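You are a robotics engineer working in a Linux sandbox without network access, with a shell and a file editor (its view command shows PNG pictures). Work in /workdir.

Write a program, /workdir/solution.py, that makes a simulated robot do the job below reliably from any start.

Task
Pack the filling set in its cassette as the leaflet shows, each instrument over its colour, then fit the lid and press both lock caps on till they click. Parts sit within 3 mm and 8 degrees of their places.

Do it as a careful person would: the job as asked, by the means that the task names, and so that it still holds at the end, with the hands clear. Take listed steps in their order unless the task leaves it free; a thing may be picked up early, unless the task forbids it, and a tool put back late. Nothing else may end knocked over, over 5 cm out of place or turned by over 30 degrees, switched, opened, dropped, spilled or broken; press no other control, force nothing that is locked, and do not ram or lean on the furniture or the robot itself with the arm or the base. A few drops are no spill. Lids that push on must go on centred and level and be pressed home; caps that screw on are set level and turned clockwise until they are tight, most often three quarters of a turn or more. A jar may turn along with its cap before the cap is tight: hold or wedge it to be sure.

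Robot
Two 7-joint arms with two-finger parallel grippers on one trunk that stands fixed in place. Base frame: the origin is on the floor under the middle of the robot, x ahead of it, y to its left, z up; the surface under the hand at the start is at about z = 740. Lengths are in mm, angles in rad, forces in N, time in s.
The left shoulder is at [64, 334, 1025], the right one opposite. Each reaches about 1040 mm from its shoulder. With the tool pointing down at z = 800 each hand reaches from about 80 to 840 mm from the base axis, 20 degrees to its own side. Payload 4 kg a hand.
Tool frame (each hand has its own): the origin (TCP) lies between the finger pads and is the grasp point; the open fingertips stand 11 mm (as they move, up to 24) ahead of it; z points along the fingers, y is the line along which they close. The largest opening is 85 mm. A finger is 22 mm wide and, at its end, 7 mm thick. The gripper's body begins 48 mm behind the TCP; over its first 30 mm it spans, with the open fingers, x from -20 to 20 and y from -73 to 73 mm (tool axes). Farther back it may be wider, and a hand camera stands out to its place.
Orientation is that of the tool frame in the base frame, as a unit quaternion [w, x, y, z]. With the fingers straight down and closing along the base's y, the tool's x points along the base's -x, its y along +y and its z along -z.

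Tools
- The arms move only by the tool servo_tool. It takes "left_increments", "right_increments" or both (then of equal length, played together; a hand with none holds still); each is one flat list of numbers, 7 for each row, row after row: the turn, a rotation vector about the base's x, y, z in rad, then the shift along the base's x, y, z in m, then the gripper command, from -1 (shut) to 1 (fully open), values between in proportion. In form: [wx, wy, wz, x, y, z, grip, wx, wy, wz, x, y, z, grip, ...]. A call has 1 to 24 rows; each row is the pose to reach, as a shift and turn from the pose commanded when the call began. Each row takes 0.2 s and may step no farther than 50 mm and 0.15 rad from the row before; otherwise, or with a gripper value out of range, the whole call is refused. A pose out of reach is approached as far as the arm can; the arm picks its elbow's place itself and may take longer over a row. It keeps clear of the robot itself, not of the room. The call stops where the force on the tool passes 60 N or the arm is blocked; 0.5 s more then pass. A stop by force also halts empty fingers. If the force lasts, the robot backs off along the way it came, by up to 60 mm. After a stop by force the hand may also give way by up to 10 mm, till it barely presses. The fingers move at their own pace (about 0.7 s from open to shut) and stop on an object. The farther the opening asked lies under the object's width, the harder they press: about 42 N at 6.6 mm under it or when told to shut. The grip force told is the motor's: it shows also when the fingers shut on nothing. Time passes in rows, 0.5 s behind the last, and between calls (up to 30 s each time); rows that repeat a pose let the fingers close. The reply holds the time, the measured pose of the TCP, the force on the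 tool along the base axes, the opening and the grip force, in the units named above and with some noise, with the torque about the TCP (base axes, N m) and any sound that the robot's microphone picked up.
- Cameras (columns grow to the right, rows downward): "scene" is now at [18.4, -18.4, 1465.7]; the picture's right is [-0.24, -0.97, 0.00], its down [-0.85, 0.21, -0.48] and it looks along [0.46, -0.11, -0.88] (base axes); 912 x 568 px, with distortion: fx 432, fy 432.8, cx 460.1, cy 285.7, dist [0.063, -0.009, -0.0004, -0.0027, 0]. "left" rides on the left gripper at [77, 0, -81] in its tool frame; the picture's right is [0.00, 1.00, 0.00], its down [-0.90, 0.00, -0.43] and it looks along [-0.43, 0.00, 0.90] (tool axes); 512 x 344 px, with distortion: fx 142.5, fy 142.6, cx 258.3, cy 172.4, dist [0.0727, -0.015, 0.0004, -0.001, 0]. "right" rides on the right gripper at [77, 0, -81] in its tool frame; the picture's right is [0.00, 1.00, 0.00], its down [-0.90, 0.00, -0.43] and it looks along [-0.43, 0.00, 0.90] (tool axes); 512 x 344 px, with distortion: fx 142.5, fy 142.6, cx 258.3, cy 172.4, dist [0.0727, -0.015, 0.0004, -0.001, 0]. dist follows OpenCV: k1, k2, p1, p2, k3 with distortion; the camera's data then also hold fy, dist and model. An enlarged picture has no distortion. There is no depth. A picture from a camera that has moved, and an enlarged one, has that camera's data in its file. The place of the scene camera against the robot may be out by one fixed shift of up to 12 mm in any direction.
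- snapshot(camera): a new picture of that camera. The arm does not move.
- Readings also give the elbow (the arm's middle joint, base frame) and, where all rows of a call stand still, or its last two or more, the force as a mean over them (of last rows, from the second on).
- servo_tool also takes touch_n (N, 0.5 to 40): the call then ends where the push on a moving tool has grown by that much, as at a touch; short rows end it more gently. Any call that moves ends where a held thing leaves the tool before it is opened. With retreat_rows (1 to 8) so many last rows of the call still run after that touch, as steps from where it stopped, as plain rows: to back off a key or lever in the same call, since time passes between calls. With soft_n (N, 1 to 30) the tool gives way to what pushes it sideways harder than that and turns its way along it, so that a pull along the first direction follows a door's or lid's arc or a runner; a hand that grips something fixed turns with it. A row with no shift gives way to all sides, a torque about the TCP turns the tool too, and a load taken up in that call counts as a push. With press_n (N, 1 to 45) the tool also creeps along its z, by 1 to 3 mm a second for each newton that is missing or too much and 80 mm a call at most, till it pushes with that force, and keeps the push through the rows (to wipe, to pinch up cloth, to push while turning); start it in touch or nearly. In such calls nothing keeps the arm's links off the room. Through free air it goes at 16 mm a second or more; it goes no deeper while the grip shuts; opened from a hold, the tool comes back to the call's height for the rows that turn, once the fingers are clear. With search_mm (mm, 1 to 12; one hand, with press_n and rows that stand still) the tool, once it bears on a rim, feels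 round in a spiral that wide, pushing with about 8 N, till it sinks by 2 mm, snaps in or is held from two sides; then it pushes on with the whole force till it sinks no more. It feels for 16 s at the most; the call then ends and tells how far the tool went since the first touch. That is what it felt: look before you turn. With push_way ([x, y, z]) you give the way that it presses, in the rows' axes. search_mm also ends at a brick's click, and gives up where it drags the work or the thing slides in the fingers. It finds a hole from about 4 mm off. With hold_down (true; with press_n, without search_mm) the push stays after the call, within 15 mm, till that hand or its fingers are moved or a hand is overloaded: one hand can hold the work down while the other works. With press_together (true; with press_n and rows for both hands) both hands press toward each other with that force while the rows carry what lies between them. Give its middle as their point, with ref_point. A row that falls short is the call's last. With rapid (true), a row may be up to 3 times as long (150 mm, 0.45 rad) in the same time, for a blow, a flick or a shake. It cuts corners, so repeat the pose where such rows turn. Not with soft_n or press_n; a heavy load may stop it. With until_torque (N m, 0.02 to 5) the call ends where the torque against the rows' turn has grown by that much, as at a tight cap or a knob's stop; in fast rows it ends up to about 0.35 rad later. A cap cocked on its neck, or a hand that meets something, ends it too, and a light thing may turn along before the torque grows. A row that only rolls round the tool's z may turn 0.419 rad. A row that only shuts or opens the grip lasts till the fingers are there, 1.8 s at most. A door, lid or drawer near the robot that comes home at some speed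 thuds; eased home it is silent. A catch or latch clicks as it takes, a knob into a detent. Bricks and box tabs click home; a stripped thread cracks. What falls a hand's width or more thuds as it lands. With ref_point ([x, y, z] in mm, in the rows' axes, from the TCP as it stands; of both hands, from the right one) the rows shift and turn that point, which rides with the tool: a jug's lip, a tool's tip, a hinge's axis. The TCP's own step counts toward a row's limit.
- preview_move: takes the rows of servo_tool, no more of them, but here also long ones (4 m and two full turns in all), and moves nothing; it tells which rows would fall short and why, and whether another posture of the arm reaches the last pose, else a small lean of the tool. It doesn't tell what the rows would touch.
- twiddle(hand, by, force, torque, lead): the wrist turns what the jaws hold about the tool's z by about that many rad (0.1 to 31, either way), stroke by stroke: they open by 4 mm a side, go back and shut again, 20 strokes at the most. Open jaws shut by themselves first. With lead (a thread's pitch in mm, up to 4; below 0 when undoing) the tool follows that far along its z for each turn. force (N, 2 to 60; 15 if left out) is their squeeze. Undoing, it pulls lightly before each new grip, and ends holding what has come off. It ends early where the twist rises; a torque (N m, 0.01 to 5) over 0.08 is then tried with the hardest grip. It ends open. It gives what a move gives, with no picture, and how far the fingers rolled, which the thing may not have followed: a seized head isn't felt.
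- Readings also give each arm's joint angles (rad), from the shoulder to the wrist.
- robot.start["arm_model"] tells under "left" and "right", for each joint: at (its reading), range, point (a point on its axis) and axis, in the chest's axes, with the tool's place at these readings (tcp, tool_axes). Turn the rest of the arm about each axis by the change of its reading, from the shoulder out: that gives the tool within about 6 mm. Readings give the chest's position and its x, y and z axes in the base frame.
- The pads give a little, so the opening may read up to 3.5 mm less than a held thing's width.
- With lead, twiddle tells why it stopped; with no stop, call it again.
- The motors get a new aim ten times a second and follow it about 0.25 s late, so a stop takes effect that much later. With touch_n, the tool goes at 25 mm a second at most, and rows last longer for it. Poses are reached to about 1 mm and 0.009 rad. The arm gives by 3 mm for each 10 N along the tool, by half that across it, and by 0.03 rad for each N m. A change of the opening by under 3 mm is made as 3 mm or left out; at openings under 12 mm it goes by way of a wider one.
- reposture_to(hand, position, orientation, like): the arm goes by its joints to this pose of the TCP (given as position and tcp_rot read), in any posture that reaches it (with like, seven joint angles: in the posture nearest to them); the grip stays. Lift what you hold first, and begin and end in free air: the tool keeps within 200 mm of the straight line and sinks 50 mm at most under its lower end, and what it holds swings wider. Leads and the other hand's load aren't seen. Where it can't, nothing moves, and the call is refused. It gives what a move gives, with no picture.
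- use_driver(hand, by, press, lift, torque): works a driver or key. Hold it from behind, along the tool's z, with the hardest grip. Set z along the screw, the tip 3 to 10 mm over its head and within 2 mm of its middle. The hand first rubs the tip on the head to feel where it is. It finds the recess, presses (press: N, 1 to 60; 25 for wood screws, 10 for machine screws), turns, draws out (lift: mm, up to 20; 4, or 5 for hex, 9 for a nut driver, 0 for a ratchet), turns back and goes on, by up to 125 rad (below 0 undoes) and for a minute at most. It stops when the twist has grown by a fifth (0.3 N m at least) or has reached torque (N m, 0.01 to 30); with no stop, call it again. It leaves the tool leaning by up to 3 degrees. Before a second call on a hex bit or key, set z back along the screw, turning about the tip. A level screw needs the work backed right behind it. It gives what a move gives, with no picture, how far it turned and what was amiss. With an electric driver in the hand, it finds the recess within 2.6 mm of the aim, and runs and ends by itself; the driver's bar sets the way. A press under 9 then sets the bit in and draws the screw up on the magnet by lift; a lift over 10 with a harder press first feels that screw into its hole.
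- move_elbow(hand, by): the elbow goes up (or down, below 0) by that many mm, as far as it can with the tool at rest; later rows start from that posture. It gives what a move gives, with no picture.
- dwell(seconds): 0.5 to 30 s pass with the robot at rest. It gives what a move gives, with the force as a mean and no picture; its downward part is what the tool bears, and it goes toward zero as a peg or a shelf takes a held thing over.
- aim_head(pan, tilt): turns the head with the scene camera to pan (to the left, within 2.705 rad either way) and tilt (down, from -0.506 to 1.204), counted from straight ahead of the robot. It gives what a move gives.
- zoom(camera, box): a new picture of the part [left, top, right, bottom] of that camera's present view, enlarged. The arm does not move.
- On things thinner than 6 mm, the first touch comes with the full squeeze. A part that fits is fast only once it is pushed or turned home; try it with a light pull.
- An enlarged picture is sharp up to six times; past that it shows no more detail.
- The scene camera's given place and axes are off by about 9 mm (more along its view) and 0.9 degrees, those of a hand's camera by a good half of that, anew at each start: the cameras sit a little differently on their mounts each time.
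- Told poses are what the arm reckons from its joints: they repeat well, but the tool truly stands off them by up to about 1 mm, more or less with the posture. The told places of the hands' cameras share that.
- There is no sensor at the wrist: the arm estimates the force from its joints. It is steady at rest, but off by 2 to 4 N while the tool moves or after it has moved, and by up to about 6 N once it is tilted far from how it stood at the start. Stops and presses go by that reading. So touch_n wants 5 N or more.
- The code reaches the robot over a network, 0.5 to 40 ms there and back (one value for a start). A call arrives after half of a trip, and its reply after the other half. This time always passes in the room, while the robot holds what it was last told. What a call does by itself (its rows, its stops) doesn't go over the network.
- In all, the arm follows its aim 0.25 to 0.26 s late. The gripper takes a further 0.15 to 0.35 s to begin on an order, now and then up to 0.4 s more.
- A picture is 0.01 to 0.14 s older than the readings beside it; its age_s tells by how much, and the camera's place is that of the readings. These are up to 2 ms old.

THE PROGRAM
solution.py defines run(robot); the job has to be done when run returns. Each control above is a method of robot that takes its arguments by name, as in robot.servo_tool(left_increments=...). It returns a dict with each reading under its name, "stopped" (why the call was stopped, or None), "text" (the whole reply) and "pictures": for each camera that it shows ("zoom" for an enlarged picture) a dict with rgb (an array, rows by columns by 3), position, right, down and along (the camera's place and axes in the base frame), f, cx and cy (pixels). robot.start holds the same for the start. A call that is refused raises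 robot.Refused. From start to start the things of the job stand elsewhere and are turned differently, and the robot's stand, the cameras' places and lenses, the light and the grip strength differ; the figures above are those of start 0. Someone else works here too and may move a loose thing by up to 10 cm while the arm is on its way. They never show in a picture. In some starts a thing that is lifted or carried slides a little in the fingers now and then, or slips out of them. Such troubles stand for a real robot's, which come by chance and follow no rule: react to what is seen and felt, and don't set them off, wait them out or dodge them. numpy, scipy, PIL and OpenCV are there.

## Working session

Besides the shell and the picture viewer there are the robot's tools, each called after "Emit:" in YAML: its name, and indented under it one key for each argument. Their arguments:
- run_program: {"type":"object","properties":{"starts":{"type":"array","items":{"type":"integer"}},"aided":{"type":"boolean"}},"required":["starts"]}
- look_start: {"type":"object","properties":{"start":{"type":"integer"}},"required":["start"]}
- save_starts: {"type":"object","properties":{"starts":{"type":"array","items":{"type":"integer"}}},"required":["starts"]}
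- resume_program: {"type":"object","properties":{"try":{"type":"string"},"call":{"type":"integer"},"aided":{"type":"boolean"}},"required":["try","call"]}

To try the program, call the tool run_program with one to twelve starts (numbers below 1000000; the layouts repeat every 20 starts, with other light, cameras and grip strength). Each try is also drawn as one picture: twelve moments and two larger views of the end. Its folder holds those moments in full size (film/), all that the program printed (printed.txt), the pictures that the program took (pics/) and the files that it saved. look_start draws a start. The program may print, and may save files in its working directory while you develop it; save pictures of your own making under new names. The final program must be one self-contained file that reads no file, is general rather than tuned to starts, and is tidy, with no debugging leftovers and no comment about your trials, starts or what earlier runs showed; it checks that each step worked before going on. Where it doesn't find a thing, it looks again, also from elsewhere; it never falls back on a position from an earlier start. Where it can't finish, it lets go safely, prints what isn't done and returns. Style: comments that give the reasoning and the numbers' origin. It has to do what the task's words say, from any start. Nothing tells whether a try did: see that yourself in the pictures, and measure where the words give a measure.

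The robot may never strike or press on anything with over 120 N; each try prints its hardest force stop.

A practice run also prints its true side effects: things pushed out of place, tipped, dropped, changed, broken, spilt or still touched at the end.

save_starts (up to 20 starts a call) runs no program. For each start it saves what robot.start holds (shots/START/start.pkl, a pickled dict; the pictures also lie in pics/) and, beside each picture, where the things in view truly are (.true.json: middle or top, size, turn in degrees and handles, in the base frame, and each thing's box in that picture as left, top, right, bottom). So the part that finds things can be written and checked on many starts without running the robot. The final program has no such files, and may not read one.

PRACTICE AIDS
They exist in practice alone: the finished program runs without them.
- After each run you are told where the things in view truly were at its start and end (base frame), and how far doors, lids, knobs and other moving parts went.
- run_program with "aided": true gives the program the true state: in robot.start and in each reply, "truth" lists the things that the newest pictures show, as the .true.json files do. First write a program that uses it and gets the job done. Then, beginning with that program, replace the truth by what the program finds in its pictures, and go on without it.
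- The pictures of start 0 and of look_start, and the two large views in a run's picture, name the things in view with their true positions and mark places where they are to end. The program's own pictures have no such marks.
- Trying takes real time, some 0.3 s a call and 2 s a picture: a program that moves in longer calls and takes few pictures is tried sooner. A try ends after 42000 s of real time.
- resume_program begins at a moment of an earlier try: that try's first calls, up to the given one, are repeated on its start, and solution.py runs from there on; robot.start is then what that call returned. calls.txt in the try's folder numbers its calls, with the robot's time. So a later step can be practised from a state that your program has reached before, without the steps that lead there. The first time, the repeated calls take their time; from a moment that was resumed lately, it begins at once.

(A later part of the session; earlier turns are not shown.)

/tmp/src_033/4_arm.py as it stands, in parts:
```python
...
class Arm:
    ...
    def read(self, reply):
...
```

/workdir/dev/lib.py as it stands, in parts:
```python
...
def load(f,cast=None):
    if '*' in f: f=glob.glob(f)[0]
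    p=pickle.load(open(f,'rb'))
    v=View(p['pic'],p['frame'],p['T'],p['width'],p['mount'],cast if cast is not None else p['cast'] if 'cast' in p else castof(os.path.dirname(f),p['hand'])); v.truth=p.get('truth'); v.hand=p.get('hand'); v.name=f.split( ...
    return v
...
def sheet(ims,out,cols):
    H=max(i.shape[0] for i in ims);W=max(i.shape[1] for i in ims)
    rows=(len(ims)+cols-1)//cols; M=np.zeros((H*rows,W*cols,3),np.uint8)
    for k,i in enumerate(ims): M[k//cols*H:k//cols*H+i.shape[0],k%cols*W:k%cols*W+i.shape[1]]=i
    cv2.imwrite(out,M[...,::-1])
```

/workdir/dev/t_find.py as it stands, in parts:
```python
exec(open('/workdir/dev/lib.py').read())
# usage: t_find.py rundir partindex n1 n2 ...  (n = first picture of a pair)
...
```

```bash
cd /workdir; grep -n "feel" runs/034_start166/log.txt | sed -n 1,34p | cut -c1-110; tail -22 runs/034_start166/log.txt | cut -c1-220; cat src/3_vision.py
```

```text
1:[  21   39.5]    feel -0.67 off [ 0.35 -0.92] lag 1.33 F [-2.0, 1.2, 5.2] w 0.0
5:[  65   92.7]    feel -1.67 off [0.15 0.08] lag 2.33 F [-1.0, -0.1, 4.2] w 0.0
50:[ 108  177.1]    feel 2.67 off [-0.65  0.47] lag 2.67 F [-0.6, -0.5, 5.8] w 11.6
51:[ 116  183.8]    feel 3.47 off [-0.35  0.26] lag 1.47 F [-1.1, 0.9, 3.0] w 11.6
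52:[ 123  189.7]    feel 5.37 off [ 0.15 -0.64] lag 1.37 F [1.4, -1.2, 2.9] w 11.6
53:[ 133  197.7]    feel -0.03 off [0.25 0.07] lag 1.97 F [-0.7, 0.2, 4.0] w 11.6
70:[ 165  245.0]    feel 8.20 off [0.78 0.85] lag 2.2 F [2.0, 2.6, 3.9] w 59.2
71:[ 170  249.4]    feel 10.00 off [-0.33  0.15] lag 2.0 F [1.3, 1.0, 4.2] w 59.2
72:[ 178  256.1]    feel 3.70 off [0.18 0.25] lag 1.7 F [-0.1, 1.2, 2.9] w 59.2
73:[ 183  260.5]    feel 9.30 off [-0.02  0.45] lag 1.3 F [2.5, 1.0, 2.6] w 59.2
74:[ 189  265.6]    feel 7.90 off [0.28 1.34] lag 1.9 F [0.1, 2.3, 3.3] w 59.2
75:[ 194  270.1]    feel 9.90 off [0.18 0.85] lag 1.9 F [1.8, -0.2, 1.3] w 59.2
76:[ 202  276.8]    feel 4.00 off [0.18 0.35] lag 2.0 F [-1.2, 0.9, 5.7] w 59.2
77:[ 207  281.3]    feel 9.90 off [0.08 0.54] lag 1.9 F [0.0, 1.9, 1.4] w 59.2
78:[ 215  287.9]    feel 3.90 off [0.18 0.74] lag 1.9 F [1.5, 0.5, 3.9] w 59.2
79:[ 220  292.3]    feel 9.80 off [0.37 0.25] lag 1.8 F [-0.9, -0.1, 4.2] w 59.2
80:[ 226  297.5]    feel 8.00 off [0.59 0.15] lag 2.0 F [1.6, -1.5, 2.7] w 59.2
81:[ 232  302.6]    feel 8.30 off [0.18 0.96] lag 2.3 F [1.6, 2.0, 4.2] w 59.2
82:[ 238  307.9]    feel 8.50 off [-0.02  0.74] lag 2.5 F [-1.8, 0.1, 5.2] w 59.2
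83:[ 243  312.4]    feel 9.80 off [-0.03  0.45] lag 1.8 F [1.2, -0.2, 2.8] w 59.2
84:[ 251  319.9]    feel 3.90 off [ 0.49 -0.05] lag 1.9 F [-0.1, 0.7, 2.0] w 59.2
85:[ 256  325.1]    feel 9.90 off [0.67 0.14] lag 1.9 F [2.3, 1.4, 1.9] w 59.2
86:[ 264  331.7]    feel 3.70 off [-0.21  0.05] lag 1.7 F [1.6, -1.7, 2.1] w 59.2
87:[ 269  336.1]    feel 9.70 off [-0.02  0.66] lag 1.7 F [1.4, 0.8, 1.6] w 59.2
88:[ 277  342.7]    feel 3.90 off [-0.32  0.66] lag 1.9 F [0.9, 1.3, 2.5] w 59.2
89:[ 282  347.2]    feel 10.00 off [0.47 0.44] lag 2.0 F [1.3, -1.1, 1.0] w 59.2
90:[ 288  352.3]    feel 8.70 off [-0.02  0.54] lag 2.7 F [-0.3, -0.9, 4.4] w 59.2
92:[ 300  366.5]    feel 3.29 off [1.1  0.35] lag 3.29 F [1.0, 1.0, 4.7] w 59.2
104:[ 326  411.9]    feel 10.19 off [0.36 0.15] lag 2.19 F [1.0, 0.1, 4.0] w 59.2
105:[ 331  416.3]    feel 9.89 off [0.16 0.26] lag 1.89 F [0.6, 0.4, 4.5] w 59.2
106:[ 339  423.1]    feel 4.19 off [0.27 0.36] lag 2.19 F [1.5, 0.5, 2.1] w 59.2
107:[ 344  427.5]    feel 10.39 off [ 0.36 -0.04] lag 2.39 F [2.5, -0.5, 2.6] w 59.2
108:[ 349  432.0]    feel 10.29 off [0.16 0.05] lag 2.29 F [0.1, -0.5, 4.5] w 59.2
109:[ 354  436.4]    feel 10.29 off [ 0.36 -0.44] lag 2.29 F [1.5, -0.3, 3.8] w 59.2
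[1292 1436.6]    spot #63 notched rack ['0.36(-26.2,33.9,13.8|-2.5 t113)', '0.33(-39.0,35.6,8.5|180.0 t90)']
[1296 1469.3] inspect [ 8.96 32.74 13.  ] (np.float64(99.76630257007497),) right
[1296 1469.3]    spot #65 notched rack ['0.35(-26.4,35.7,8.5|179.9 t90)', '0.34(-6.0,38.2,3.0|-0.1 t127)']
[1303 1484.6] inspect [-70.  70.   0.] () left
[1307 1517.3] inspect [-14.82  41.41   6.5 ] (np.float64(99.76630257007497),) left
[1307 1517.3]    spot #69 notched rack ['0.34(-10.9,47.7,8.5|-179.9 t90)', '0.32(-15.6,34.6,15.5|-0.8 t103)']
[1311 1550.0] inspect [-25.48  40.91  16.45] (np.float64(99.76630257007497),) left
[1311 1550.0]    spot #71 notched rack ['0.34(-14.4,47.7,8.5|-179.9 t90)', '0.30(-15.7,34.1,21.3|-4.4 t112)']
[1318 1589.3] inspect [-70. -70.   0.] () right
[1322 1622.3] inspect [-91.89 -23.76  26.  ] (np.float64(99.76630257007497),) right
[1326 1655.2] inspect [-91.94   9.7   26.  ] (np.float64(99.76630257007497),) right
[1330 1687.9] inspect [-30.79  29.86  29.82] (np.float64(99.76630257007497),) right
[1330 1687.9]    spot #79 notched rack ['0.38(-18.3,38.6,6.3|2.0 t122)', '0.34(-3.6,35.6,8.5|-180.0 t90)']
[1337 1727.3] inspect [-70. 250.   0.] () left
[1341 1739.7] inspect [-280.18  182.45   -4.  ] (np.float64(99.76630257007497),) left
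[1345 1745.3] inspect [-280.4   158.22   -4.  ] (np.float64(99.76630257007497),) left
[1352 1757.4] inspect [ -70. -250.    0.] () right
[1356 1769.7] inspect [-217.63 -253.81   -4.  ] (np.float64(99.76630257007497),) right
[1360 1777.3] inspect [-218.6  -268.82   -4.  ] (np.float64(99.76630257007497),) right
[1435 1836.8]    feel -148.43 off [-0.01  0.29] lag 1.33 F [-0.8, 1.0, 7.1] w 59.2
[1436 1838.3]    grip 62.7 63.1 0.4
[1441 1845.7] end 4307s
# ---------------------------------------------------------------- seeing

# Colours as measured once the camera's cast is taken out: hues in degrees, and the board's red, green and blue.
HUES = {"red": 2, "orange": 26, "yellow": 47, "green": 132, "blue": 216, "purple": 267, "pink": 330}
TEAL = np.array([0.68, 1, 1])
FAINT = 0.02  # the slope of an edge that counts by half: a step of about 5 % in brightness
ON_A_SURFACE = np.diag([10, 10, 0, 0, 0, 10.0])[[0, 1, 5]]  # each row: a likely change of a pose
ANYHOW = np.diag([10, 10, 5, 8, 8, 10.0])
BETWEEN_PADS = np.diag([0.1, 1, 0.1, 0.3, 0.1, 0.1])  # in the tool's axes: the fingers may meet off the middle
SLID = np.diag([5, 1, 5, 2, 10, 2.0])  # likewise: the part may have slid along the pads
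PLACE_PITCH = 2.5
# Agreements: no wrong thing reaches the first, the right one reaches the second even in poor light, and a
# closer look adds up to the third.
GOOD, FAIR, DOUBT = 0.55, 0.42, 0.12

Edges = namedtuple("Edges", "points pixels normals weights merits share")
Fit = namedtuple("Fit", "agreement pose")  # the agreement with the pictures runs from 0 to 1


def best_of(fits):
    return max(fits, key=lambda fit: fit.agreement, default=Fit(0.0, None))


def sample(image, pixels):
    """The image at these pixels (rows by columns by 2), interpolated."""
    return cv2.remap(image, pixels.astype(np.float32), None, cv2.INTER_LINEAR, borderMode=cv2.BORDER_REPLICATE)


def slopes(image):
    return [cv2.Scharr(image, cv2.CV_32F, dx, 1 - dx, scale=1 / 32) for dx in (1, 0)]


def edge_strength(products, nx, ny, faint):
    """From 0 to 1, how much the colour changes along the normal (nx, ny) and not along the edge."""
    xx, xy, yy = products
    squared = np.clip(nx * nx * xx + 2 * nx * ny * xy + ny * ny * yy, 0, xx + yy)
    across, along = np.sqrt(squared), np.sqrt(xx + yy - squared)
    contrast = np.maximum(across - 1.5 * along, 0)
    return contrast / (contrast + faint), across


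def slope_products(gx, gy):
    return [np.einsum("...c,...c", a, b) for a, b in ((gx, gx), (gx, gy), (gy, gy))]


class View:
    """An enlarged, and so undistorted, picture of a hand camera."""

    def __init__(self, picture, frame, tool, opening, mount, cast):
        self.focal, self.centre = picture["f"], np.array([picture["cx"], picture["cy"]])
        self.rgb, self.size = picture["rgb"], np.array(picture["rgb"].shape[1::-1])
        self.tool, self.opening = tool, opening
        told = shift(picture["position"])
        told[:3, :3] = Rotation.from_matrix(np.c_[picture["right"], picture["down"], picture["along"]]).as_matrix()
        self.in_tool = inverse(frame @ tool) @ told
        self.remount(mount)
        # On a logarithmic scale an edge is as strong in the arm's shadow as in full light. Colour counts
        # more than brightness, or the green and blue handles would fade into the teal board.
        tone = np.log(self.rgb.astype(np.float32) + 20)
        self.tone = tone + 1.5 * (tone - tone.mean(axis=2, keepdims=True))
        self.gx, self.gy = slopes(cv2.GaussianBlur(self.tone, (0, 0), 0.8))
        self.hsv = cv2.cvtColor(cv2.blur((self.rgb / cast).astype(np.float32), (3, 3)), cv2.COLOR_RGB2HSV)

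    def remount(self, mount):
        """Correct the camera's told place by a shift and turn in the tool frame."""
        self.camera = self.tool @ nudged(self.in_tool, mount)
        self.eye = self.camera[:3, 3]

    def project(self, points):
        local = (points - self.eye) @ self.camera[:3, :3]
        return self.focal * local[..., :2] / np.maximum(local[..., 2:], 1) + self.centre

    def scale(self, point):
        """Pixels to the mm at that point."""
        return self.focal / max((point - self.eye) @ self.camera[:3, 2], 1)

    @cached_property
    def clear(self):
        """A mask that is 1 where the fingers leave the view free, and 0 at the picture's rim."""
        u, v = np.meshgrid(*(np.linspace(0, n - 1, n // 4) for n in self.size))
        rays = np.c_[(np.c_[u.ravel(), v.ravel()] - self.centre) / self.focal, np.ones(u.size)]
        return cv2.resize(self.shows(apply(self.camera, 400 * rays)).reshape(u.shape).astype(np.uint8), self.size)

    def unexplained(self, things):
        """The clear mask, less the edges of things that are known."""
        mask = self.clear.copy()
        for shape, pose in things:
            index = shape.seen_from(apply(inverse(pose), self.eye))
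            index = index[self.shows(apply(pose, shape.points[index]))]
            half = shape.tangents[index] * shape.lengths[index, None] / 2
            ends = self.project(apply(pose, shape.points[index, None] + np.stack([half, -half], axis=1)))
            cv2.polylines(mask, list(ends.round().astype(np.int32)), False, 0, 3)
        return mask

    def shows(self, points, others=()):
        """Which points are in the picture and hidden by neither the fingers nor the other things."""
        pixels = self.project(points)
        shown = np.all((pixels > 3) & (pixels < self.size - 4), axis=1)
        for shape, pose in [(gripper(round(self.opening), False), self.tool), *others]:
            back = inverse(pose)
            shown[shown] = ~shape.hides(apply(back, points[shown]), apply(back, self.eye), 0.5)
        return shown

    def pick(self, image, points):
        """The image's values at these points, all of which are in the picture."""
        column, row = self.project(points).round().astype(int).T
        return image[row, column]

    def coloured(self, points, colour):
        """Which of these points have that colour. The board's saturation is 0.32, and pink pales in bright light."""
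        hue, saturation, _ = self.pick(self.hsv, points).T
        if colour == "grey":
            return saturation < 0.22
        spread, least = (30, 0.08) if colour == "pink" else (12, 0.3)
        return (np.abs(wrapped(hue - HUES[colour])) < spread) & (saturation > least)

    def edges(self, shape, pose, reach, others=()):
        """Pair each visible edge point of the shape with an edge of the picture at most reach pixels off."""
        index = shape.seen_from(apply(inverse(pose), self.eye))
        whole = shape.lengths[index].sum()
        index = index[self.shows(apply(pose, shape.points[index]), others)]
        if not len(index):
            return None
        points = shape.points[index]
        pixels = self.project(apply(pose, points))
        run = self.project(apply(pose, points + shape.tangents[index])) - pixels
        normals = run[:, ::-1] * [-1, 1] / (np.linalg.norm(run, axis=1, keepdims=True) + 1e-9)
        steps = np.arange(-np.ceil(reach) - 0.5, np.ceil(reach) + 0.6, 0.5)
        line = pixels[:, None] + steps[:, None] * normals[:, None]
        gx, gy, (nx, ny) = sample(self.gx, line), sample(self.gy, line), normals.T[..., None]
        strength, slope = edge_strength(slope_products(gx, gy), nx, ny, FAINT)
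        strength *= (shape.owner[index, None] != SLOT) | (gx.sum(axis=2) * nx + gy.sum(axis=2) * ny < 0)
        before, here, after = slope[:, :-2], slope[:, 1:-1], slope[:, 2:]
        peaks = (here >= before) & (here > after)
        merit = peaks * strength[:, 1:-1] * np.exp(-(steps[1:-1] / reach) ** 2)
        best = np.arange(len(index)), merit.argmax(axis=1)
        vertex = 0.25 * (before - after)[best] / np.minimum((before - 2 * here + after)[best], -1e-9)
        offsets = steps[1:-1][best[1]] + np.clip(vertex, -0.5, 0.5)
        weights = shape.lengths[index] * np.linalg.norm(run, axis=1) / self.scale(pose[:3, 3]) + 1e-9
        return Edges(points, pixels + offsets[:, None] * normals, normals, weights, merit[best],
                     shape.lengths[index].sum() / whole)

    def agreement(self, shape, pose, others):
        """How well the picture bears out the shape's edges, given that models and arms are good to 0.8 mm."""
        edges = self.edges(shape, pose, max(0.8 * self.scale(pose[:3, 3]), 1.5), others)
        # A sliver of a shape proves little, so less than a third of its edges counts in proportion.
        return np.average(edges.merits, weights=edges.weights) * min(1, 3 * edges.share) if edges else 0.0

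    def misfit(self, edges, pose):
        """The weighted distances in pixels between a shape's edges and their partners."""
        apart = np.sum((self.project(apply(pose, edges.points)) - edges.pixels) * edges.normals, axis=1)
        return apart * np.sqrt(edges.weights * edges.merits)


def improved(residuals, values):
    """One Gauss-Newton step, on values that are scaled to be about 1."""
    now = residuals(values)
    slope = np.array([residuals(values + step) - now for step in 1e-3 * np.eye(len(values))]).T / 1e-3
    return values - np.linalg.lstsq(slope, now, rcond=None)[0]


def refine(shape, start, views, others=(), freedom=ON_A_SURFACE, slack=1.5):
    """Fit a pose that is about slack mm off; the agreement is that of the worst view."""
    others = [(thing, place) for thing, place in others if distance(place, start) < thing.radius + shape.radius + 30]
    values, pose = np.zeros(len(freedom)), start
    for _ in range(25):  # whenever the fit has settled, the edges' reach is halved, down to 1.5 pixels
        reaches = [max(slack * view.scale(pose[:3, 3]), 1.5) for view in views]
        pairs = [(view, view.edges(shape, pose, reach, others)) for view, reach in zip(views, reaches)]
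        if any(edges is None for _, edges in pairs):
            return Fit(0.0, start)

        def residuals(trial):
            moved = nudged(start, trial @ freedom)
            return np.concatenate([trial] + [view.misfit(edges, moved) for view, edges in pairs])

        values, last = improved(residuals, values), pose
        pose = nudged(start, values @ freedom)
        if np.abs(apply(pose - last, shape.corners)).max() < slack / 8 + 0.02:
            if max(reaches) == 1.5:
                break
            slack /= 2
    return Fit(min(view.agreement(shape, pose, others) for view in views), pose)


def grid(xs, ys, pitch=PLACE_PITCH):
    """Places (x, y) within these limits."""
    return np.stack(np.meshgrid(np.arange(*xs, pitch), np.arange(*ys, pitch)), axis=-1).reshape(-1, 2)


def search(views, masks, shape, rest, places, turned, count, spread):
    """The likeliest poses of a shape near these places, scored; rest gives its height, tilt and rough heading.

    The pictures are redrawn as a map of the level of each edge. There perspective is gone, and one
    outline can be slid over all the places at once, as long as they are seen from about the same side.
    """
    middle = np.r_[places.mean(axis=0), rest[2, 3]]
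    ray = np.mean([view.eye for view in views], axis=0) - middle
    radius = np.linalg.norm(apply(rest, shape.corners)[:, :2], axis=1).max()
    scale = min(view.scale(middle) for view in views)
    cell = max(1.2 / scale, radius / 70, 0.4)  # no finer than the pixels, or than the shape's size calls for
    border = int(radius / cell) + 2
    low = places.min(axis=0) - spread
    inner = ((places.max(axis=0) + spread - low) / cell).astype(int) + 1
    xs, ys = (low[k] + cell * np.arange(-border, inner[k] + border) for k in (0, 1))
    ground = np.stack(np.meshgrid(xs, ys, [0.0], indexing="ij"), axis=-1)[:, :, 0]
    tones = [cv2.GaussianBlur(view.tone, (0, 0), 0.6 * cell * scale) for view in views]

    @lru_cache(maxsize=None)
    def maps(height):
        """The strength of edges at this height, for each of eight directions."""
        across = np.radians(np.arange(90, 270, 22.5, np.float32))[:, None, None]
        strengths = []
        for view, tone, mask in zip(views, tones, masks):
            pixels = view.project(ground + height * Z)
            products = slope_products(*slopes(sample(tone, pixels))[::-1])
            strengths.append(edge_strength(products, np.cos(across), np.sin(across), 1.5 * FAINT)[0])
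            strengths[-1][:, sample(mask, pixels) == 0] = 0.25  # neither for nor against
        return np.mean(strengths, axis=0)

    best, best_turn = np.zeros(inner, np.float32), np.zeros(inner)
    step = np.degrees(2 * cell / radius)  # which moves the shape's ends by two cells
    for about in step * np.arange(-(turned // step), turned // step + 1):
        pose = turn(Z, about) @ rest
        index = shape.seen_from(apply(inverse(pose), ray + rest[2, 3] * Z))
        points, tangents = apply(pose, shape.points[index]), shape.tangents[index] @ pose[:3, :3].T
        runs = (tangents - tangents[:, 2:] * ray / ray[2])[:, :2]  # how the edges run on the maps
        weights = shape.lengths[index] * np.linalg.norm(runs, axis=1)
        directions = np.round(np.degrees(np.arctan2(runs[:, 1], runs[:, 0])) / 22.5).astype(int) % 8
        cells, heights = np.round(points[:, :2] / cell).astype(int) + border, np.round(points[:, 2] / 1.5) * 1.5
        score = np.zeros(inner, np.float32)
        for (i, j), height, k, weight in zip(cells, heights, directions, weights / weights.sum()):
            cv2.scaleAdd(maps(height)[k, i:i + inner[0], j:j + inner[1]], weight, score, score)
        best_turn[score > best] = about
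        best = np.maximum(best, score)

    allowed = np.zeros(inner, np.uint8)
    allowed[tuple(((places - low) / cell).astype(int).T)] = 1
    best *= cv2.dilate(allowed, np.ones((int(2 * spread / cell) | 1,) * 2, np.uint8))
    guesses = []
    while len(guesses) < count and best.max() > 0:
        i, j = np.unravel_index(best.argmax(), best.shape)
        guesses.append(Fit(best[i, j], shift(*(low + cell * np.array([i, j])), 0) @ turn(Z, best_turn[i, j]) @ rest))
        cv2.circle(best, (int(j), int(i)), int(min(radius / 4, 7) / cell), 0, -1)
    return guesses


def search_near(view, mask, shape, pose, span, turned):
    rest = shift(*-pose[:2, 3], 0) @ pose
    return [guess.pose for guess in search([view], [mask], shape, rest, pose[None, :2, 3], turned, 2, span)]


def follow(shape, pose, view, others, span):
    """The best fit at the same height, within span mm and a few degrees of a pose.

    A rack that is out by one tooth fits nearly as well, so a far fit has to be clearly the better one.
    """
    guesses = search_near(view, view.unexplained(others), shape, pose, span, 4)
    fits = [refine(shape, guess, [view], others) for guess in [pose, *guesses]]
    return max(fits, key=lambda fit: fit.agreement - 0.1 * (distance(fit.pose, pose) > 10))


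def best_first(fits):
    return sorted(fits, key=lambda fit: -fit.agreement)


def ranked(part, fits):
    """The best fit at each place, the best of them first."""
    kept = []
    for fit in best_first(fits):
        if all(part.apart(fit.pose, better.pose)[0] > 12 for better in kept):
            kept.append(fit)
    return kept


def borne(shape, pose, things):
    """Whether a shape rests on one of these things and isn't sunk into any. Rims and cradles are hollow."""
    solid = [(thing, place) for thing, place in things if thing not in (RIMS, CRADLE)]
    return clearance(shape, shift(0, 0, -3) @ pose, things) < 0.5 and clearance(shape, pose, solid) > -2.5


def spot(part, views, others, surfaces):
    """Fits of a part anywhere in a pair of views, the best first; surfaces are pairs of a height and its places."""
    shape, masks = part.shape, [view.unexplained(others) for view in views]
    before = turn(Z, yaw(part.seat if part.pose is None else part.pose))

    def likeliest(grounds, rests):
        """Search only where the part's colour shows, in tiles small enough to be seen from one side."""
        guesses = []
        for (height, places), rest in itertools.product(grounds, rests):
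            rest = shift(0, 0, height) @ before @ rest
            turned = 0 if part.axis is Z and rest[2, 2] > 0.999 else 90
            middles = level(places, part.middle(rest)[2])
            for view in views:
                middles = middles[view.shows(middles)]
            middles = middles[np.any([view.coloured(middles, part.colour) for view in views], axis=0)]
            places = middles[views[0].shows(middles, others), :2]
            tiles = (places - places.min(axis=0, initial=np.inf)) // (80 + 3 * shape.radius)
            for tile in np.unique(tiles, axis=0):
                guesses += search(views, masks, shape, rest, places[np.all(tiles == tile, axis=1)], turned, 4,
                                  max(PLACE_PITCH, shape.radius / 6))
        return best_first(guesses)[:24]

    def judged(fit, askew):
        """The fit, marked down where the part's body would be of the wrong colour, or couldn't rest like that."""
        core = apply(fit.pose, shape.core)
        right = np.concatenate([view.coloured(core[view.shows(core, others)], part.colour) for view in views])
        agreement = fit.agreement * min(1, 2 * right.sum() / max(len(right), 1))
        if (askew or over_cassette(fit.pose[:2, 3])) and not borne(shape, fit.pose, others):
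            agreement -= 0.15
        # More freedom always fits a little better, and the more so the smaller the shape is.
        return Fit(agreement - askew * min(3.5 / shape.radius, 0.1), fit.pose)

    bare = [(top, places) for top, places in surfaces if top <= FLOOR]
    guesses = best_first(likeliest(surfaces, part.rests) + likeliest(bare, part.props))[:24]
    poses = [guess.pose for guess in guesses] + [part.seat] * (part.pose is not None)
    fits = [judged(refine(shape, pose, views, others, slack=2), False) for pose in poses]
    if best_of(fits).agreement < GOOD:  # it may lie askew on something, not far from where it fell
        guesses = ranked(part, fits)[:3]
        if part.pose is not None:
            near = [(top, places[np.linalg.norm(places - part.pose[:2, 3], axis=1) < 90]) for top, places in surfaces]
            guesses += likeliest(near, [lying(shape, slant @ rest) for slant in part.slants for rest in part.rests])
        fits += [judged(refine(shape, guess.pose, views, others, ANYHOW, 3), True) for guess in guesses]
    return ranked(part, fits)


def as_held(part, hold, view):
    """The hold, corrected by how the part shows between the fingers."""
    expected, axes = view.tool @ inverse(hold.tool), np.kron(np.eye(2), view.tool[:3, :3].T)
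    fit = refine(part.shape, expected, [view], (), BETWEEN_PADS @ axes, 2)
    # One picture tells a slide toward the camera only by the part's size; the small parts leave that in doubt.
    if part.shape not in (CARD, POT, CAP):
        slid = refine(part.shape, expected, [view], (), SLID @ axes, 3)
        if slid.agreement > fit.agreement + 0.2 and part.apart(slid.pose, expected)[0] < 6:
            fit = slid
    return hold._replace(tool=inverse(part.unspun(fit.pose, expected)) @ view.tool)


def find_cassette(view, near, span, turned):
    """The cassette in the view of a camera that isn't calibrated yet, and may misjudge heights by 16 mm."""
    guesses = [guess for rise in (-16, -8, 0, 8, 16)
               for guess in search_near(view, view.clear, CASSETTE, shift(0, 0, rise) @ near, span, turned)]
    fit = best_of(refine(CASSETTE, guess, [view], (), ANYHOW, 4) for guess in guesses)
    return fit.pose if fit.agreement > 0.62 else None  # a fit that is out by one row of slots stays below


def colour_cast(views):
    """The cast of a camera and the light, from the strip of bare board on the cassette's right."""
    strip = level(grid((-140, 100), (-170, -105)), 0)
    return np.median(np.vstack([view.pick(view.rgb, strip[view.shows(strip)]) for view in views]), axis=0) / TEAL


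def calibrate(views):
    """The error of a hand camera's told mount, and the cassette's pose, from views of the cassette.

    Views from several sides fix everything but the camera's height on the tool, which looks the same as
    the cassette's height. So the frame's height has to be right already.
    """
    pairs = [(view, find_cassette(view, SAME, 25, 4)) for view in views]
    pairs = [(view, view.edges(CASSETTE, seen, 1.5)) for view, seen in pairs if seen is not None]
    if len(pairs) < 3:
        return None

    def unpacked(values):
        for view in views:
            view.remount(values[:6])
        return nudged(SAME, values[6:] @ ON_A_SURFACE)

    def residuals(values):
        pose = unpacked(values)
        return np.concatenate([values / 10] + [view.misfit(edges, pose) for view, edges in pairs])

    values = np.zeros(9)
    for _ in range(4):
        values = improved(residuals, improved(residuals, values))
        pose = unpacked(values)
        pairs = [(view, view.edges(CASSETTE, pose, 2)) for view, _ in pairs]
    return values[:6], pose
```

```bash
cd /workdir; cat > /tmp/a.py <<'E'
exec(open('/workdir/dev/lib.py').read())
ims=[]
for f in ['034_start166/026*','034_start166/027*','034_start166/032*','034_start165/066*','034_start165/067*','034_start165/073*']:
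    v=load('runs/'+f); im=cv2.resize(v.rgb,(660,444),interpolation=cv2.INTER_CUBIC); im=(255*(im/255.)**.75).astype(np.uint8); cv2.putText(im,v.name,(3,14),0,0.5,(255,255,0),1); ims.append(im)
sheet(ims,'/tmp/o.png',3)
E
OMP_NUM_THREADS=1 python /tmp/a.py; grep -n "1129 \|1287 \|LOWER\|MOVE F\|! " runs/034_start166/log.txt | tail -8 | cut -c1-200; sed -n '/\[1129 /,/\[1292 /p' runs/034_start166/log.txt | cut -c1-140 | tail -14
```

```text
91:[ 289  353.4] LOWER FAILED notched rack 59.2
125:[ 448  518.7] LOWER FAILED notched rack 59.2
159:[ 612  686.9] LOWER FAILED notched rack 59.2
193:[ 777  853.0] LOWER FAILED notched rack 59.2
227:[ 943 1021.1] LOWER FAILED notched rack 59.2
261:[1108 1188.0] LOWER FAILED notched rack 59.2
267:[1129 1211.2] plan notched rack right (-117.3,51.1,0.0|96.6 t0) (-15.0,42.0,2.5|180.0 t0) w 61.8 lean 0 0
295:[1264 1348.2] LOWER FAILED notched rack 59.2
[1234 1322.0]    feel 9.77 off [ 0.44 -0.22] lag 1.77 F [0.6, 0.3, 3.5] w 59.2
[1240 1327.2]    feel 7.67 off [ 0.36 -0.02] lag 1.67 F [0.3, -0.2, 2.3] w 59.2
[1245 1331.6]    feel 9.47 off [0.35 0.5 ] lag 1.47 F [1.2, 0.3, 2.4] w 59.2
[1252 1337.5]    feel 5.57 off [-0.54  0.3 ] lag 1.57 F [1.6, 3.2, 0.5] w 59.2
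[1257 1341.9]    feel 9.77 off [0.15 0.18] lag 1.77 F [1.0, 0.7, 1.9] w 59.2
[1263 1347.1]    feel 8.47 off [-0.24  0.48] lag 2.47 F [0.1, 0.5, 2.7] w 59.2
[1264 1348.2] LOWER FAILED notched rack 59.2
[1275 1361.2]    feel 2.89 off [0.79 0.13] lag 2.89 F [0.0, -1.6, 5.7] w 59.2
[1277 1363.7]    grip 65.3 65.2 0.0
[1284 1371.2] inspect [-117.16   50.51    0.  ] () right
[1284 1371.2]    spot #59 notched rack ['0.36(-31.5,36.7,13.0|-179.9 t90)', '0.32(-14.4,36.7,12.9|108.6 t90)']
[1288 1403.9] inspect [-31.53  32.69  13.  ] (np.float64(99.76630257007497),) right
[1288 1403.9]    spot #61 notched rack ['0.34(-27.0,35.6,8.5|-180.0 t90)', '0.31(-19.8,50.7,21.2|11.1 t91)']
[1292 1436.6] inspect [-14.37  32.72  12.89] (np.float64(99.76630257007497),) right
```

View /tmp/o.png

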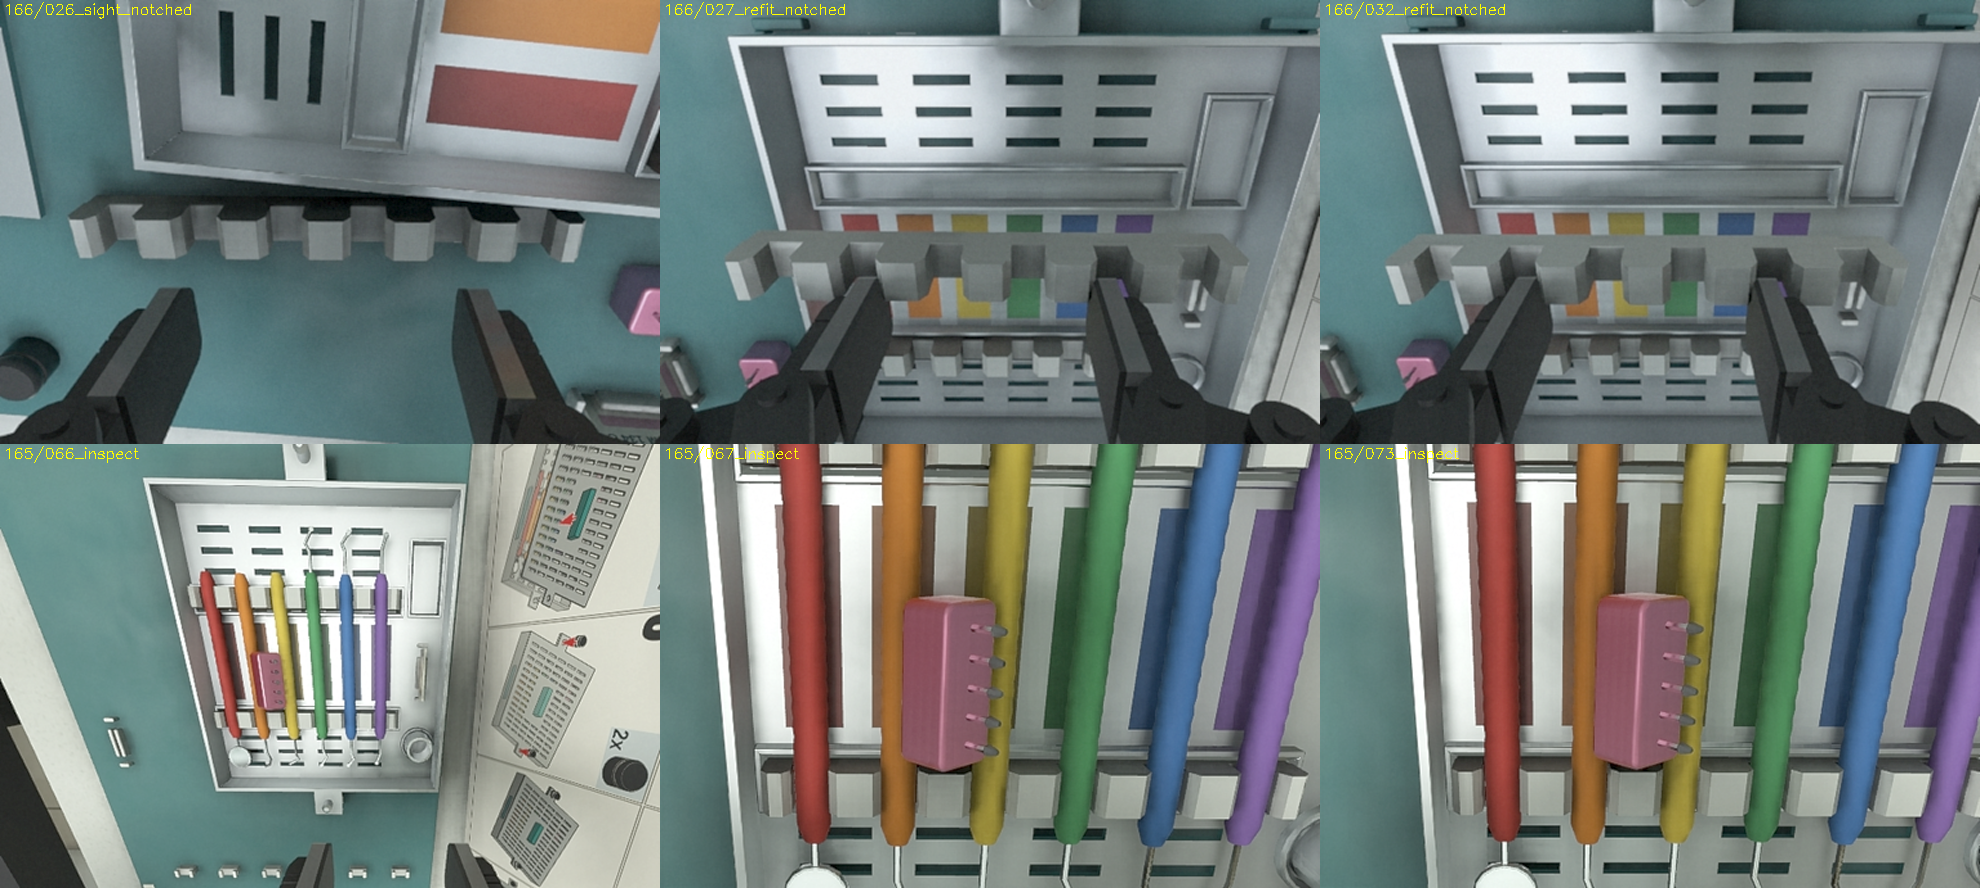

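```bash
cd /workdir; sed -n 95,222p src/1_geometry.py; cat dev/harness.py | cut -c1-260; cat dev/t_find.py; ls dev
```

```text
def level(outline, *heights):
    """A flat outline at each of these heights: one gives a marking, two the corners of a prism."""
    return np.vstack([np.c_[outline, np.full(len(outline), z)] for z in heights])


def box(xs, ys, zs):
    return np.array(list(itertools.product(xs, ys, zs)), float)


MARKING, SLOT = -1, -2  # the owners of edges that belong to no solid


class Shape:
    """Convex solids and flat outlines on top of them, with points spread along all their edges.

    Slots are outlines, going counter-clockwise, that are darker inside. That tells their two sides apart.
    """

    def __init__(self, solids, markings=(), slots=(), pitch=3.0):
        self.corners = np.vstack(solids)
        self.middle = (solids[0].min(axis=0) + solids[0].max(axis=0)) / 2
        self.radius = np.linalg.norm(self.corners - self.middle, axis=1).max()
        self.planes, edges = [], []
        for index, corners in enumerate(solids):
            hull = ConvexHull(corners)
            self.planes.append(np.unique(hull.equations.round(6), axis=0))
            normals = hull.equations[:, :3]
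            for face, neighbours in enumerate(hull.neighbors):
                for opposite, other in enumerate(neighbours):
                    if other > face and normals[face] @ normals[other] < 0.9999:
                        ends = corners[np.delete(hull.simplices[face], opposite)]
                        edges.append((*ends, normals[face], normals[other], index))
        for kind, outlines in ((MARKING, markings), (SLOT, slots)):
            for outline in outlines:
                edges += [(a, b, Z, Z, kind) for a, b in zip(outline, np.roll(outline, 1, axis=0))]

        start, end, face_a, face_b, owner = map(np.array, zip(*edges))
        length = np.linalg.norm(end - start, axis=1)
        count = np.ceil(length / pitch).astype(int)
        edge = np.repeat(np.arange(len(edges)), count)
        share = np.concatenate([(np.arange(n) + 0.5) / n for n in count])
        self.points = start[edge] + share[:, None] * (end - start)[edge]
        self.tangents = ((end - start) / length[:, None])[edge]
        self.lengths = (length / count)[edge]
        self.faces = face_a[edge], face_b[edge]
        self.owner = owner[edge]
        self.core = self.middle + 0.6 * (self.points[self.owner == 0] - self.middle)  # well inside the body
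        # The facets of a round side (15 degrees apart) show as an edge only on the silhouette.
        self.crease = ((np.sum(face_a * face_b, axis=1) < 0.9) | (owner < 0))[edge]

    def gap(self, points):
        """About how far the nearest of these points is from the solids; below 0 is inside."""
        return min((points @ p[:, :3].T + p[:, 3]).max(axis=1).min(initial=np.inf) for p in self.planes)

    def hides(self, points, eye, grow=0.0, owner=None):
        """Which points the solids, grown by that much, hide from the eye."""
        hidden = np.zeros(len(points), bool)
        for index, planes in enumerate(self.planes):
            at_point = points @ planes[:, :3].T + planes[:, 3] - grow
            at_eye = planes[:, :3] @ eye + planes[:, 3] - grow
            crossing = at_point / (at_point - at_eye + 1e-9)
            enter = np.where(at_point > 0, np.where(at_eye < 0, crossing, 2), 0).max(axis=1)
            leave = np.where((at_point <= 0) & (at_eye > 0), crossing, 1).min(axis=1)
            hidden |= (enter < leave) & (True if owner is None else owner != index)
        return hidden

    def seen_from(self, eye):
        """The indices of the edge points that show from this place in the shape's own frame."""
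        front_a, front_b = (np.sum(face * (eye - self.points), axis=1) > 0 for face in self.faces)
        index = np.flatnonzero((front_a != front_b) | (front_a & self.crease))
        lifted = self.points[index] + 0.2 * Z * (self.owner[index, None] < 0)
        return index[~self.hides(lifted, eye, 0.05, self.owner[index])]


def clearance(shape, pose, things):
    """The gap between a shape and the nearest of these things, up to 5 mm."""
    least = 5.0
    own = apply(pose, np.vstack([shape.corners, shape.points]))
    low, high = own.min(axis=0) - least, own.max(axis=0) + least
    for thing, place in things:
        corners = apply(place, thing.corners)
        lower, upper = corners.min(axis=0) - 5, corners.max(axis=0) + 5
        if np.all((lower < high) & (upper > low)):
            points = apply(place, thing.points)
            points = points[np.all((points > low) & (points < high), axis=1)]
            inside = own[np.all((own > lower) & (own < upper), axis=1)]
            least = min(least, shape.gap(apply(inverse(pose), points)), thing.gap(apply(inverse(place), inside)))
    return least


# ---------------------------------------------------------------- the gripper
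# Sizes beyond those of the data sheet were measured in the hand cameras' pictures.

CAMERA = shift(77, 0, -81)  # in the tool frame
WRIST = np.array([0, 0, -309.5])  # the point where the three wrist axes meet, in the tool frame


def fingertip(opening):
    """How far the fingertips stand ahead of the TCP: each finger swings on a link 57.5 long."""
    return np.sqrt(57.5 ** 2 - (opening / 2 - 5.6) ** 2) - 33


def pads(opening):
    """The two finger pads: 22 wide, 6.5 thick and 37.5 long, with corners of radius 3.5 at the tip."""
    tip, inner = fingertip(opening), opening / 2
    profile = ((11, 37.5), (11, 3.5), (10.5, 1.75), (9.25, 0.5), (7.5, 0))
    pad = np.vstack([box((-x, x), (inner, inner + 6.5), [tip - back]) for x, back in profile])
    return [pad, pad * [1, -1, 1]]


@lru_cache(maxsize=None)
def gripper(opening, with_camera=True):
    """The hand as solids in the tool frame: from the pads back to the body, and the camera beside it."""
    tip, inner = fingertip(opening), opening / 2
    link = np.vstack([box((-6.4, 6.4), (inner + 6, inner + 11.9), [tip - 4.6]),
                      box((-6.4, 6.4), (inner + 6, inner + 13.8), [tip - 9.6]),
                      box((-6.4, 6.4), (inner + 6, inner + 15), [tip - 37])])
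    knuckle = np.vstack([box((-11, 11), (inner + 2, inner + 15), [tip - 37]),
                         box((-19, 19), (inner, inner + 25), [tip - 52]),
                         box((-20, 20), (inner / 3, min(inner + 55, 73)), [-62])])
    body = level(circle(46), -72, -200)
    camera = box((40, 94), (-48, 48), (-78, -120))
    mirror = [1, -1, 1]
    solids = [*pads(opening), link, link * mirror, knuckle, knuckle * mirror, body]
    return Shape(solids + [camera] * with_camera, pitch=50)




# ---- development logging only
import pickle as _pk, time as _time
np.set_printoptions(precision=2, suppress=True, linewidth=250)
_L = open('log.txt', 'w', buffering=1); _S = dict(n=0, truth=[], clock=0, calls=0, job=None, tag='', t0=_time.time())
def _log(*a): print(f"[{_S['calls']:4d} {_S['clock']:6.1f}]", *a, file=_L)
def _fmt(p): return 'None' if p is None else f"({p[0,3]:.1f},{p[1,3]:.1f},{p[2,3]:.1f}|{yaw(p):.1f} t{angle(p[:3,2],Z):.0f})"
def _true(part):
    key = part.colour + ' handled' if 'instr' in part.name else part.name
    C = _S.get('C', np.zeros(3))
    return [(np.round(np.array(t['centre']) - C).astype(int).tolist(), t['yaw'], t['tilt']) for t in _S['truth'] if key in t['name']]
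class _Robot:
    def __init__(s, r):
        s._r = r; s.start = r.start; s.Refused = r.Refused
        for t in r.start.get('truth') or []:
            if 'cassette' in t['name']: _S['C'] = np.array(t['centre']) * [1, 1, 0] + [0, 0, 750]
    def __getattr__(s, k):
        f = getattr(s._r, k)
        def g(**kw):
            key = [x for x in kw if x.endswith('_increments')]
            if k == 'servo_tool' and _S.get('drop') is not None:
                rows = np.reshape(kw[key[0]], (-1, 7)).copy()
                if _S['drop'] < len(rows):
                    n = _S.pop('drop'); rows = np.vstack([rows, rows[-1:], rows[-1:]])[:n + 3]
                    rows[n:, 6] = min(1, (_S['job'].arm.opening + 14) / 42.5 - 1)
                    f(**{key[0]: rows.ravel().tolist()}); o = f(**{key[0]: [0, 0, 0, 0, 0, 0, -1]}); _S['calls'] += 2
                    o['stopped'] = 'dropped'; _S['reply'] = o; _log('DROP'); return o
                _S['drop'] -= len(rows)
            o = f(**kw); _S['calls'] += 1; _S['clock'] = o.get('clock', _S['clock'])
            if k == 'zoom': _S['truth'] = o.get('truth') or []; _S['pic'] = o['pictures']['zoom']
            else:
                _S['reply'] = o
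                extra = [l for l in o['text'].split('\n') if not l.startswith(('left', 'right', 'chest', 'head', 'clock', 'stops so')) or 'short' in l]
                if (extra or o.get('stopped')) and 'every row' not in o['text']: _log('   !', k, o.get('stopped'), str(extra)[:230])
            return o
        return g
def _wrap(cls, name, after):
    f = getattr(cls, name) if cls else globals()[name]
    def g(*a, **k):
        if cls is Job: _S['job'] = a[0]; _S['tag'] = name + ('_' + a[1].name.split()[0] if len(a) > 1 and isinstance(a[1], Part) else '')
        r = f(*a, **k); after(r, *a, **k); return r
    setattr(cls, name, g) if cls else globals().__setitem__(name, g)
def _look(v, arm, *a):
    _S['n'] += 1; j = _S['job']
    _pk.dump(dict(pic=_S['pic'], frame=arm.frame, T=arm.pose, width=arm.opening, mount=arm.mount, cast=arm.cast, hand=arm.side, truth=_S['truth'], C=_S.get('C'),
                  poses=[p.pose for p in j.parts], packed=[p.packed for p in j.parts], fixtures=[f[1] for f in j.fixtures]), open(f"{_S['n']:03d}_{_S['tag']}.pkl", 'wb'))
_wrap(Arm, 'look', _look)
_wrap(Arm, 'feel_down', lambda r, arm, t, *a: _log(f'   feel {r:.2f} off', (arm.pose - t)[:2, 3], 'lag', round((arm.pose - arm.aim)[2, 3], 2), 'F', _S['reply'][arm.side + '_wrist_force'], 'w', arm.opening))
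_wrap(Arm, 'move', lambda r, arm, t, *a, **k: r or _log('   MOVE FAILED', (arm.pose - t)[:3, 3], rotation_between(t, arm.pose), arm.joints))
_wrap(Arm, 'grip', lambda r, arm, o: _log('   grip', o, arm.opening, _S['reply'][arm.side + '_grip_force']))
_wrap(None, 'follow', lambda r, shape, pose, *a, **k: _log(f"   follow #{_S['n']} {r.agreement:.2f}", _fmt(pose), '->', _fmt(r.pose)))
_wrap(None, 'spot', lambda r, part, *a: best_of(r).agreement < .33 or _log(f"   spot #{_S['n']} {part.name}", [f'{f.agreement:.2f}' + _fmt(f.pose) for f in r[:2]]))
_wrap(Job, 'calibrate', lambda r, j, arm: _log('cal', arm.side, arm.mount, arm.frame[:3, 3] - _S.get('C', 0), round(yaw(arm.frame), 2)))
_wrap(Job, 'survey', lambda r, j: _log('survey', [(p.name[:4], _fmt(p.pose)) for p in j.parts], f"{_time.time()-_S['t0']:.0f}s"))
_wrap(Job, 'inspect', lambda r, j, p, *a: _log('inspect', p, a, j.arm.side))
_wrap(Job, 'find', lambda r, j, p, *a: _log('FIND', p.name, _fmt(p.pose), _true(p)))
_wrap(Job, 'choose', lambda r, j, p: _log('plan', p.name, r.arm.side, _fmt(r.source), _fmt(r.target), 'w', r.hold.width, 'lean', round(angle((r.source @ r.hold.tool)[:3, 2], -Z)), round(angle((r.target @ r.hold.tool)[:3, 2], -Z))))
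_wrap(Job, 'sight', lambda r, j, p, pose: _log('     true', _true(p)) if _S['truth'] else None)
_wrap(Job, 'refit', lambda r, j, p, h, t: _log('     held', _fmt(j.arm.pose @ inverse(h.tool)), p.middle(j.arm.pose @ inverse(h.tool)).round(1), j.arm.opening, _true(p)))
def _held(r, part, hold, view):
    e = view.tool @ inverse(hold.tool); R = np.kron(np.eye(2), view.tool[:3, :3]); a = view.tool @ inverse(r.tool)
    d = lambda q: np.round(np.r_[part.middle(q) - part.middle(e), rotation_between(e, part.unspun(q, e))] @ R, 1).tolist()
    fa = refine(part.shape, a, [view], (), BETWEEN_PADS @ R.T / 10); fb = refine(part.shape, e, [view], (), np.diag([5, 1, 5, 2, 10, 2.]) @ R.T, 3)
    _log(f'     inhand {fa.agreement:.2f}', d(a), f'slid {fb.agreement:.2f}', d(fb.pose)); _S['hold'] = hold
_wrap(None, 'as_held', _held)
_wrap(Job, 'take', lambda r, j, p, pl: r is not None or _log('TAKE FAILED', p.name))
_wrap(Job, 'lower', lambda r, j, p, *a: r or _log('LOWER FAILED', p.name, j.arm.opening))
_wrap(Job, 'pack', lambda r, j, p: _log('packed', p.name, _fmt(p.pose)))
_wrap(Job, 'check_contents', lambda r, j: _log('checked'))
_wrap(Job, 'press', lambda r, j, p: _log('pressed', r))
_lower, _pack, _choose, _init, _survey = Job.lower, Job.pack, Job.choose, Job.__init__, Job.survey
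_rng = np.random.default_rng(_SEED if _SEED else None); _dropped = set()
def _l(j, part, hold, target):
    if any(w in part.name for w in _DROP) and id(part) not in _dropped:
        _dropped.add(id(part)); a = j.arm
        _S['drop'] = int(_rng.integers(2, 6 + len(a.path(lifted(a.aim), lifted(target @ hold.tool), 45, 8))))
    r = _lower(j, part, hold, target); _S.pop('drop', None); return r
def _p(j, part):
    if _STATE and part.packed: return
    try: _pack(j, part)
    except Unfinished as e:
        if not _DROP: raise
        _log('UNFINISHED', e, _true(part)); _S['lost'] = _S.get('lost', 0) + 1
        if 'rack' in part.name or _S['lost'] > 2: raise
_AF = 'outward side frame mount cast pose aim asked shoulder sense lens camera elbow opening joints'.split()
def _c(j, part):
    _pk.dump(dict(calls=_S['calls'], C=_S.get('C'), arms=[{k: ({**a.lens, 'rgb': a.lens['rgb'] * 0} if k == 'lens' else getattr(a, k)) for k in _AF} for a in j.arms], arm=j.arms.index(j.arm),
                  parts=[(p.pose, p.home, p.packed) for p in j.parts]), open(f"state_{_S['calls']}.pkl", 'wb'))
    return _choose(j, part)
def _i(j, robot):
    if not _STATE: return _init(j, robot)
    import zlib, base64
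    st = _pk.loads(zlib.decompress(base64.b64decode(_STATE))); _S.update(calls=st['calls'], C=st['C'], job=j)
    j.arms = [Arm.__new__(Arm) for _ in st['arms']]
    for a, d in zip(j.arms, st['arms']): a.__dict__.update({'cast': np.ones(3)}, **d, robot=robot)
    j.arm = j.arms[st['arm']]; j.contents, j.lid, j.caps = filling_set(); j.parts = [*j.contents, j.lid, *j.caps]; j.begun = True
    j.fixtures = [(FURNITURE, SAME), (CASSETTE, SAME), (RIMS, SAME)]
    for p, (p.pose, p.home, p.packed) in zip(j.parts, st['parts']):
        if p.home is not None: j.fixtures.append((p.stand, p.home))
Job.lower, Job.pack, Job.choose, Job.__init__ = _l, _p, _c, _i
if _STATE:
    Job.survey = lambda j: None; _check = Job.check_contents; Job.check_contents = lambda j: j.lid.packed or _check(j)
_run = run
def run(robot):
    _run(_Robot(robot)); _log('end', f"{_time.time()-_S['t0']:.0f}s")
exec(open('/workdir/dev/lib.py').read())
# usage: t_find.py rundir partindex n1 n2 ...  (n = first picture of a pair)
d=sys.argv[1]; k=int(sys.argv[2]); ims=[]
for n in map(int,sys.argv[3:]):
    V=[load(f'{d}/{m:03d}_*.pkl') for m in (n,n+1)]; j=jobat(V[0]); j.begun=True; p=j.parts[k]
    t=time.time(); pt=apply(V[0].camera,[0,0,250])*[1,1,0]
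    F=j.candidates(p,pt,V)
    print(n,f'{time.time()-t:.0f}s',[f'{f.agreement:.2f}'+fmt(f.pose) for f in F[:3]],[(a.round().tolist(),b,c) for a,b,c in trueof(p,V)])
    ims+=[draw(v,[(p.shape,f.pose) for f in F[:1]],1) for v in V]
sheet(ims,'/tmp/a.png',2)
aided.py
aided2.py
ba.pkl
ba5.pkl
base.py
cal010.pkl
cal11.py
cal5.py
collect.py
exp_base.py
feels.py
harness.py
lib.py
meas.py
mont.py
slid.py
slides.py
story.sh
summary.sh
t2.py
t3.py
t_a.py
t_cal.py
t_card.py
t_find.py
t_free.py
t_hand.py
t_hue.py
t_moved.py
t_overlay.py
t_plan.py
t_pot.py
t_pot2.py
t_refit.py
t_survey.py
x_lock.py
x_prev.py
x_stop.py
x_teeth.py
x_tip.py
```

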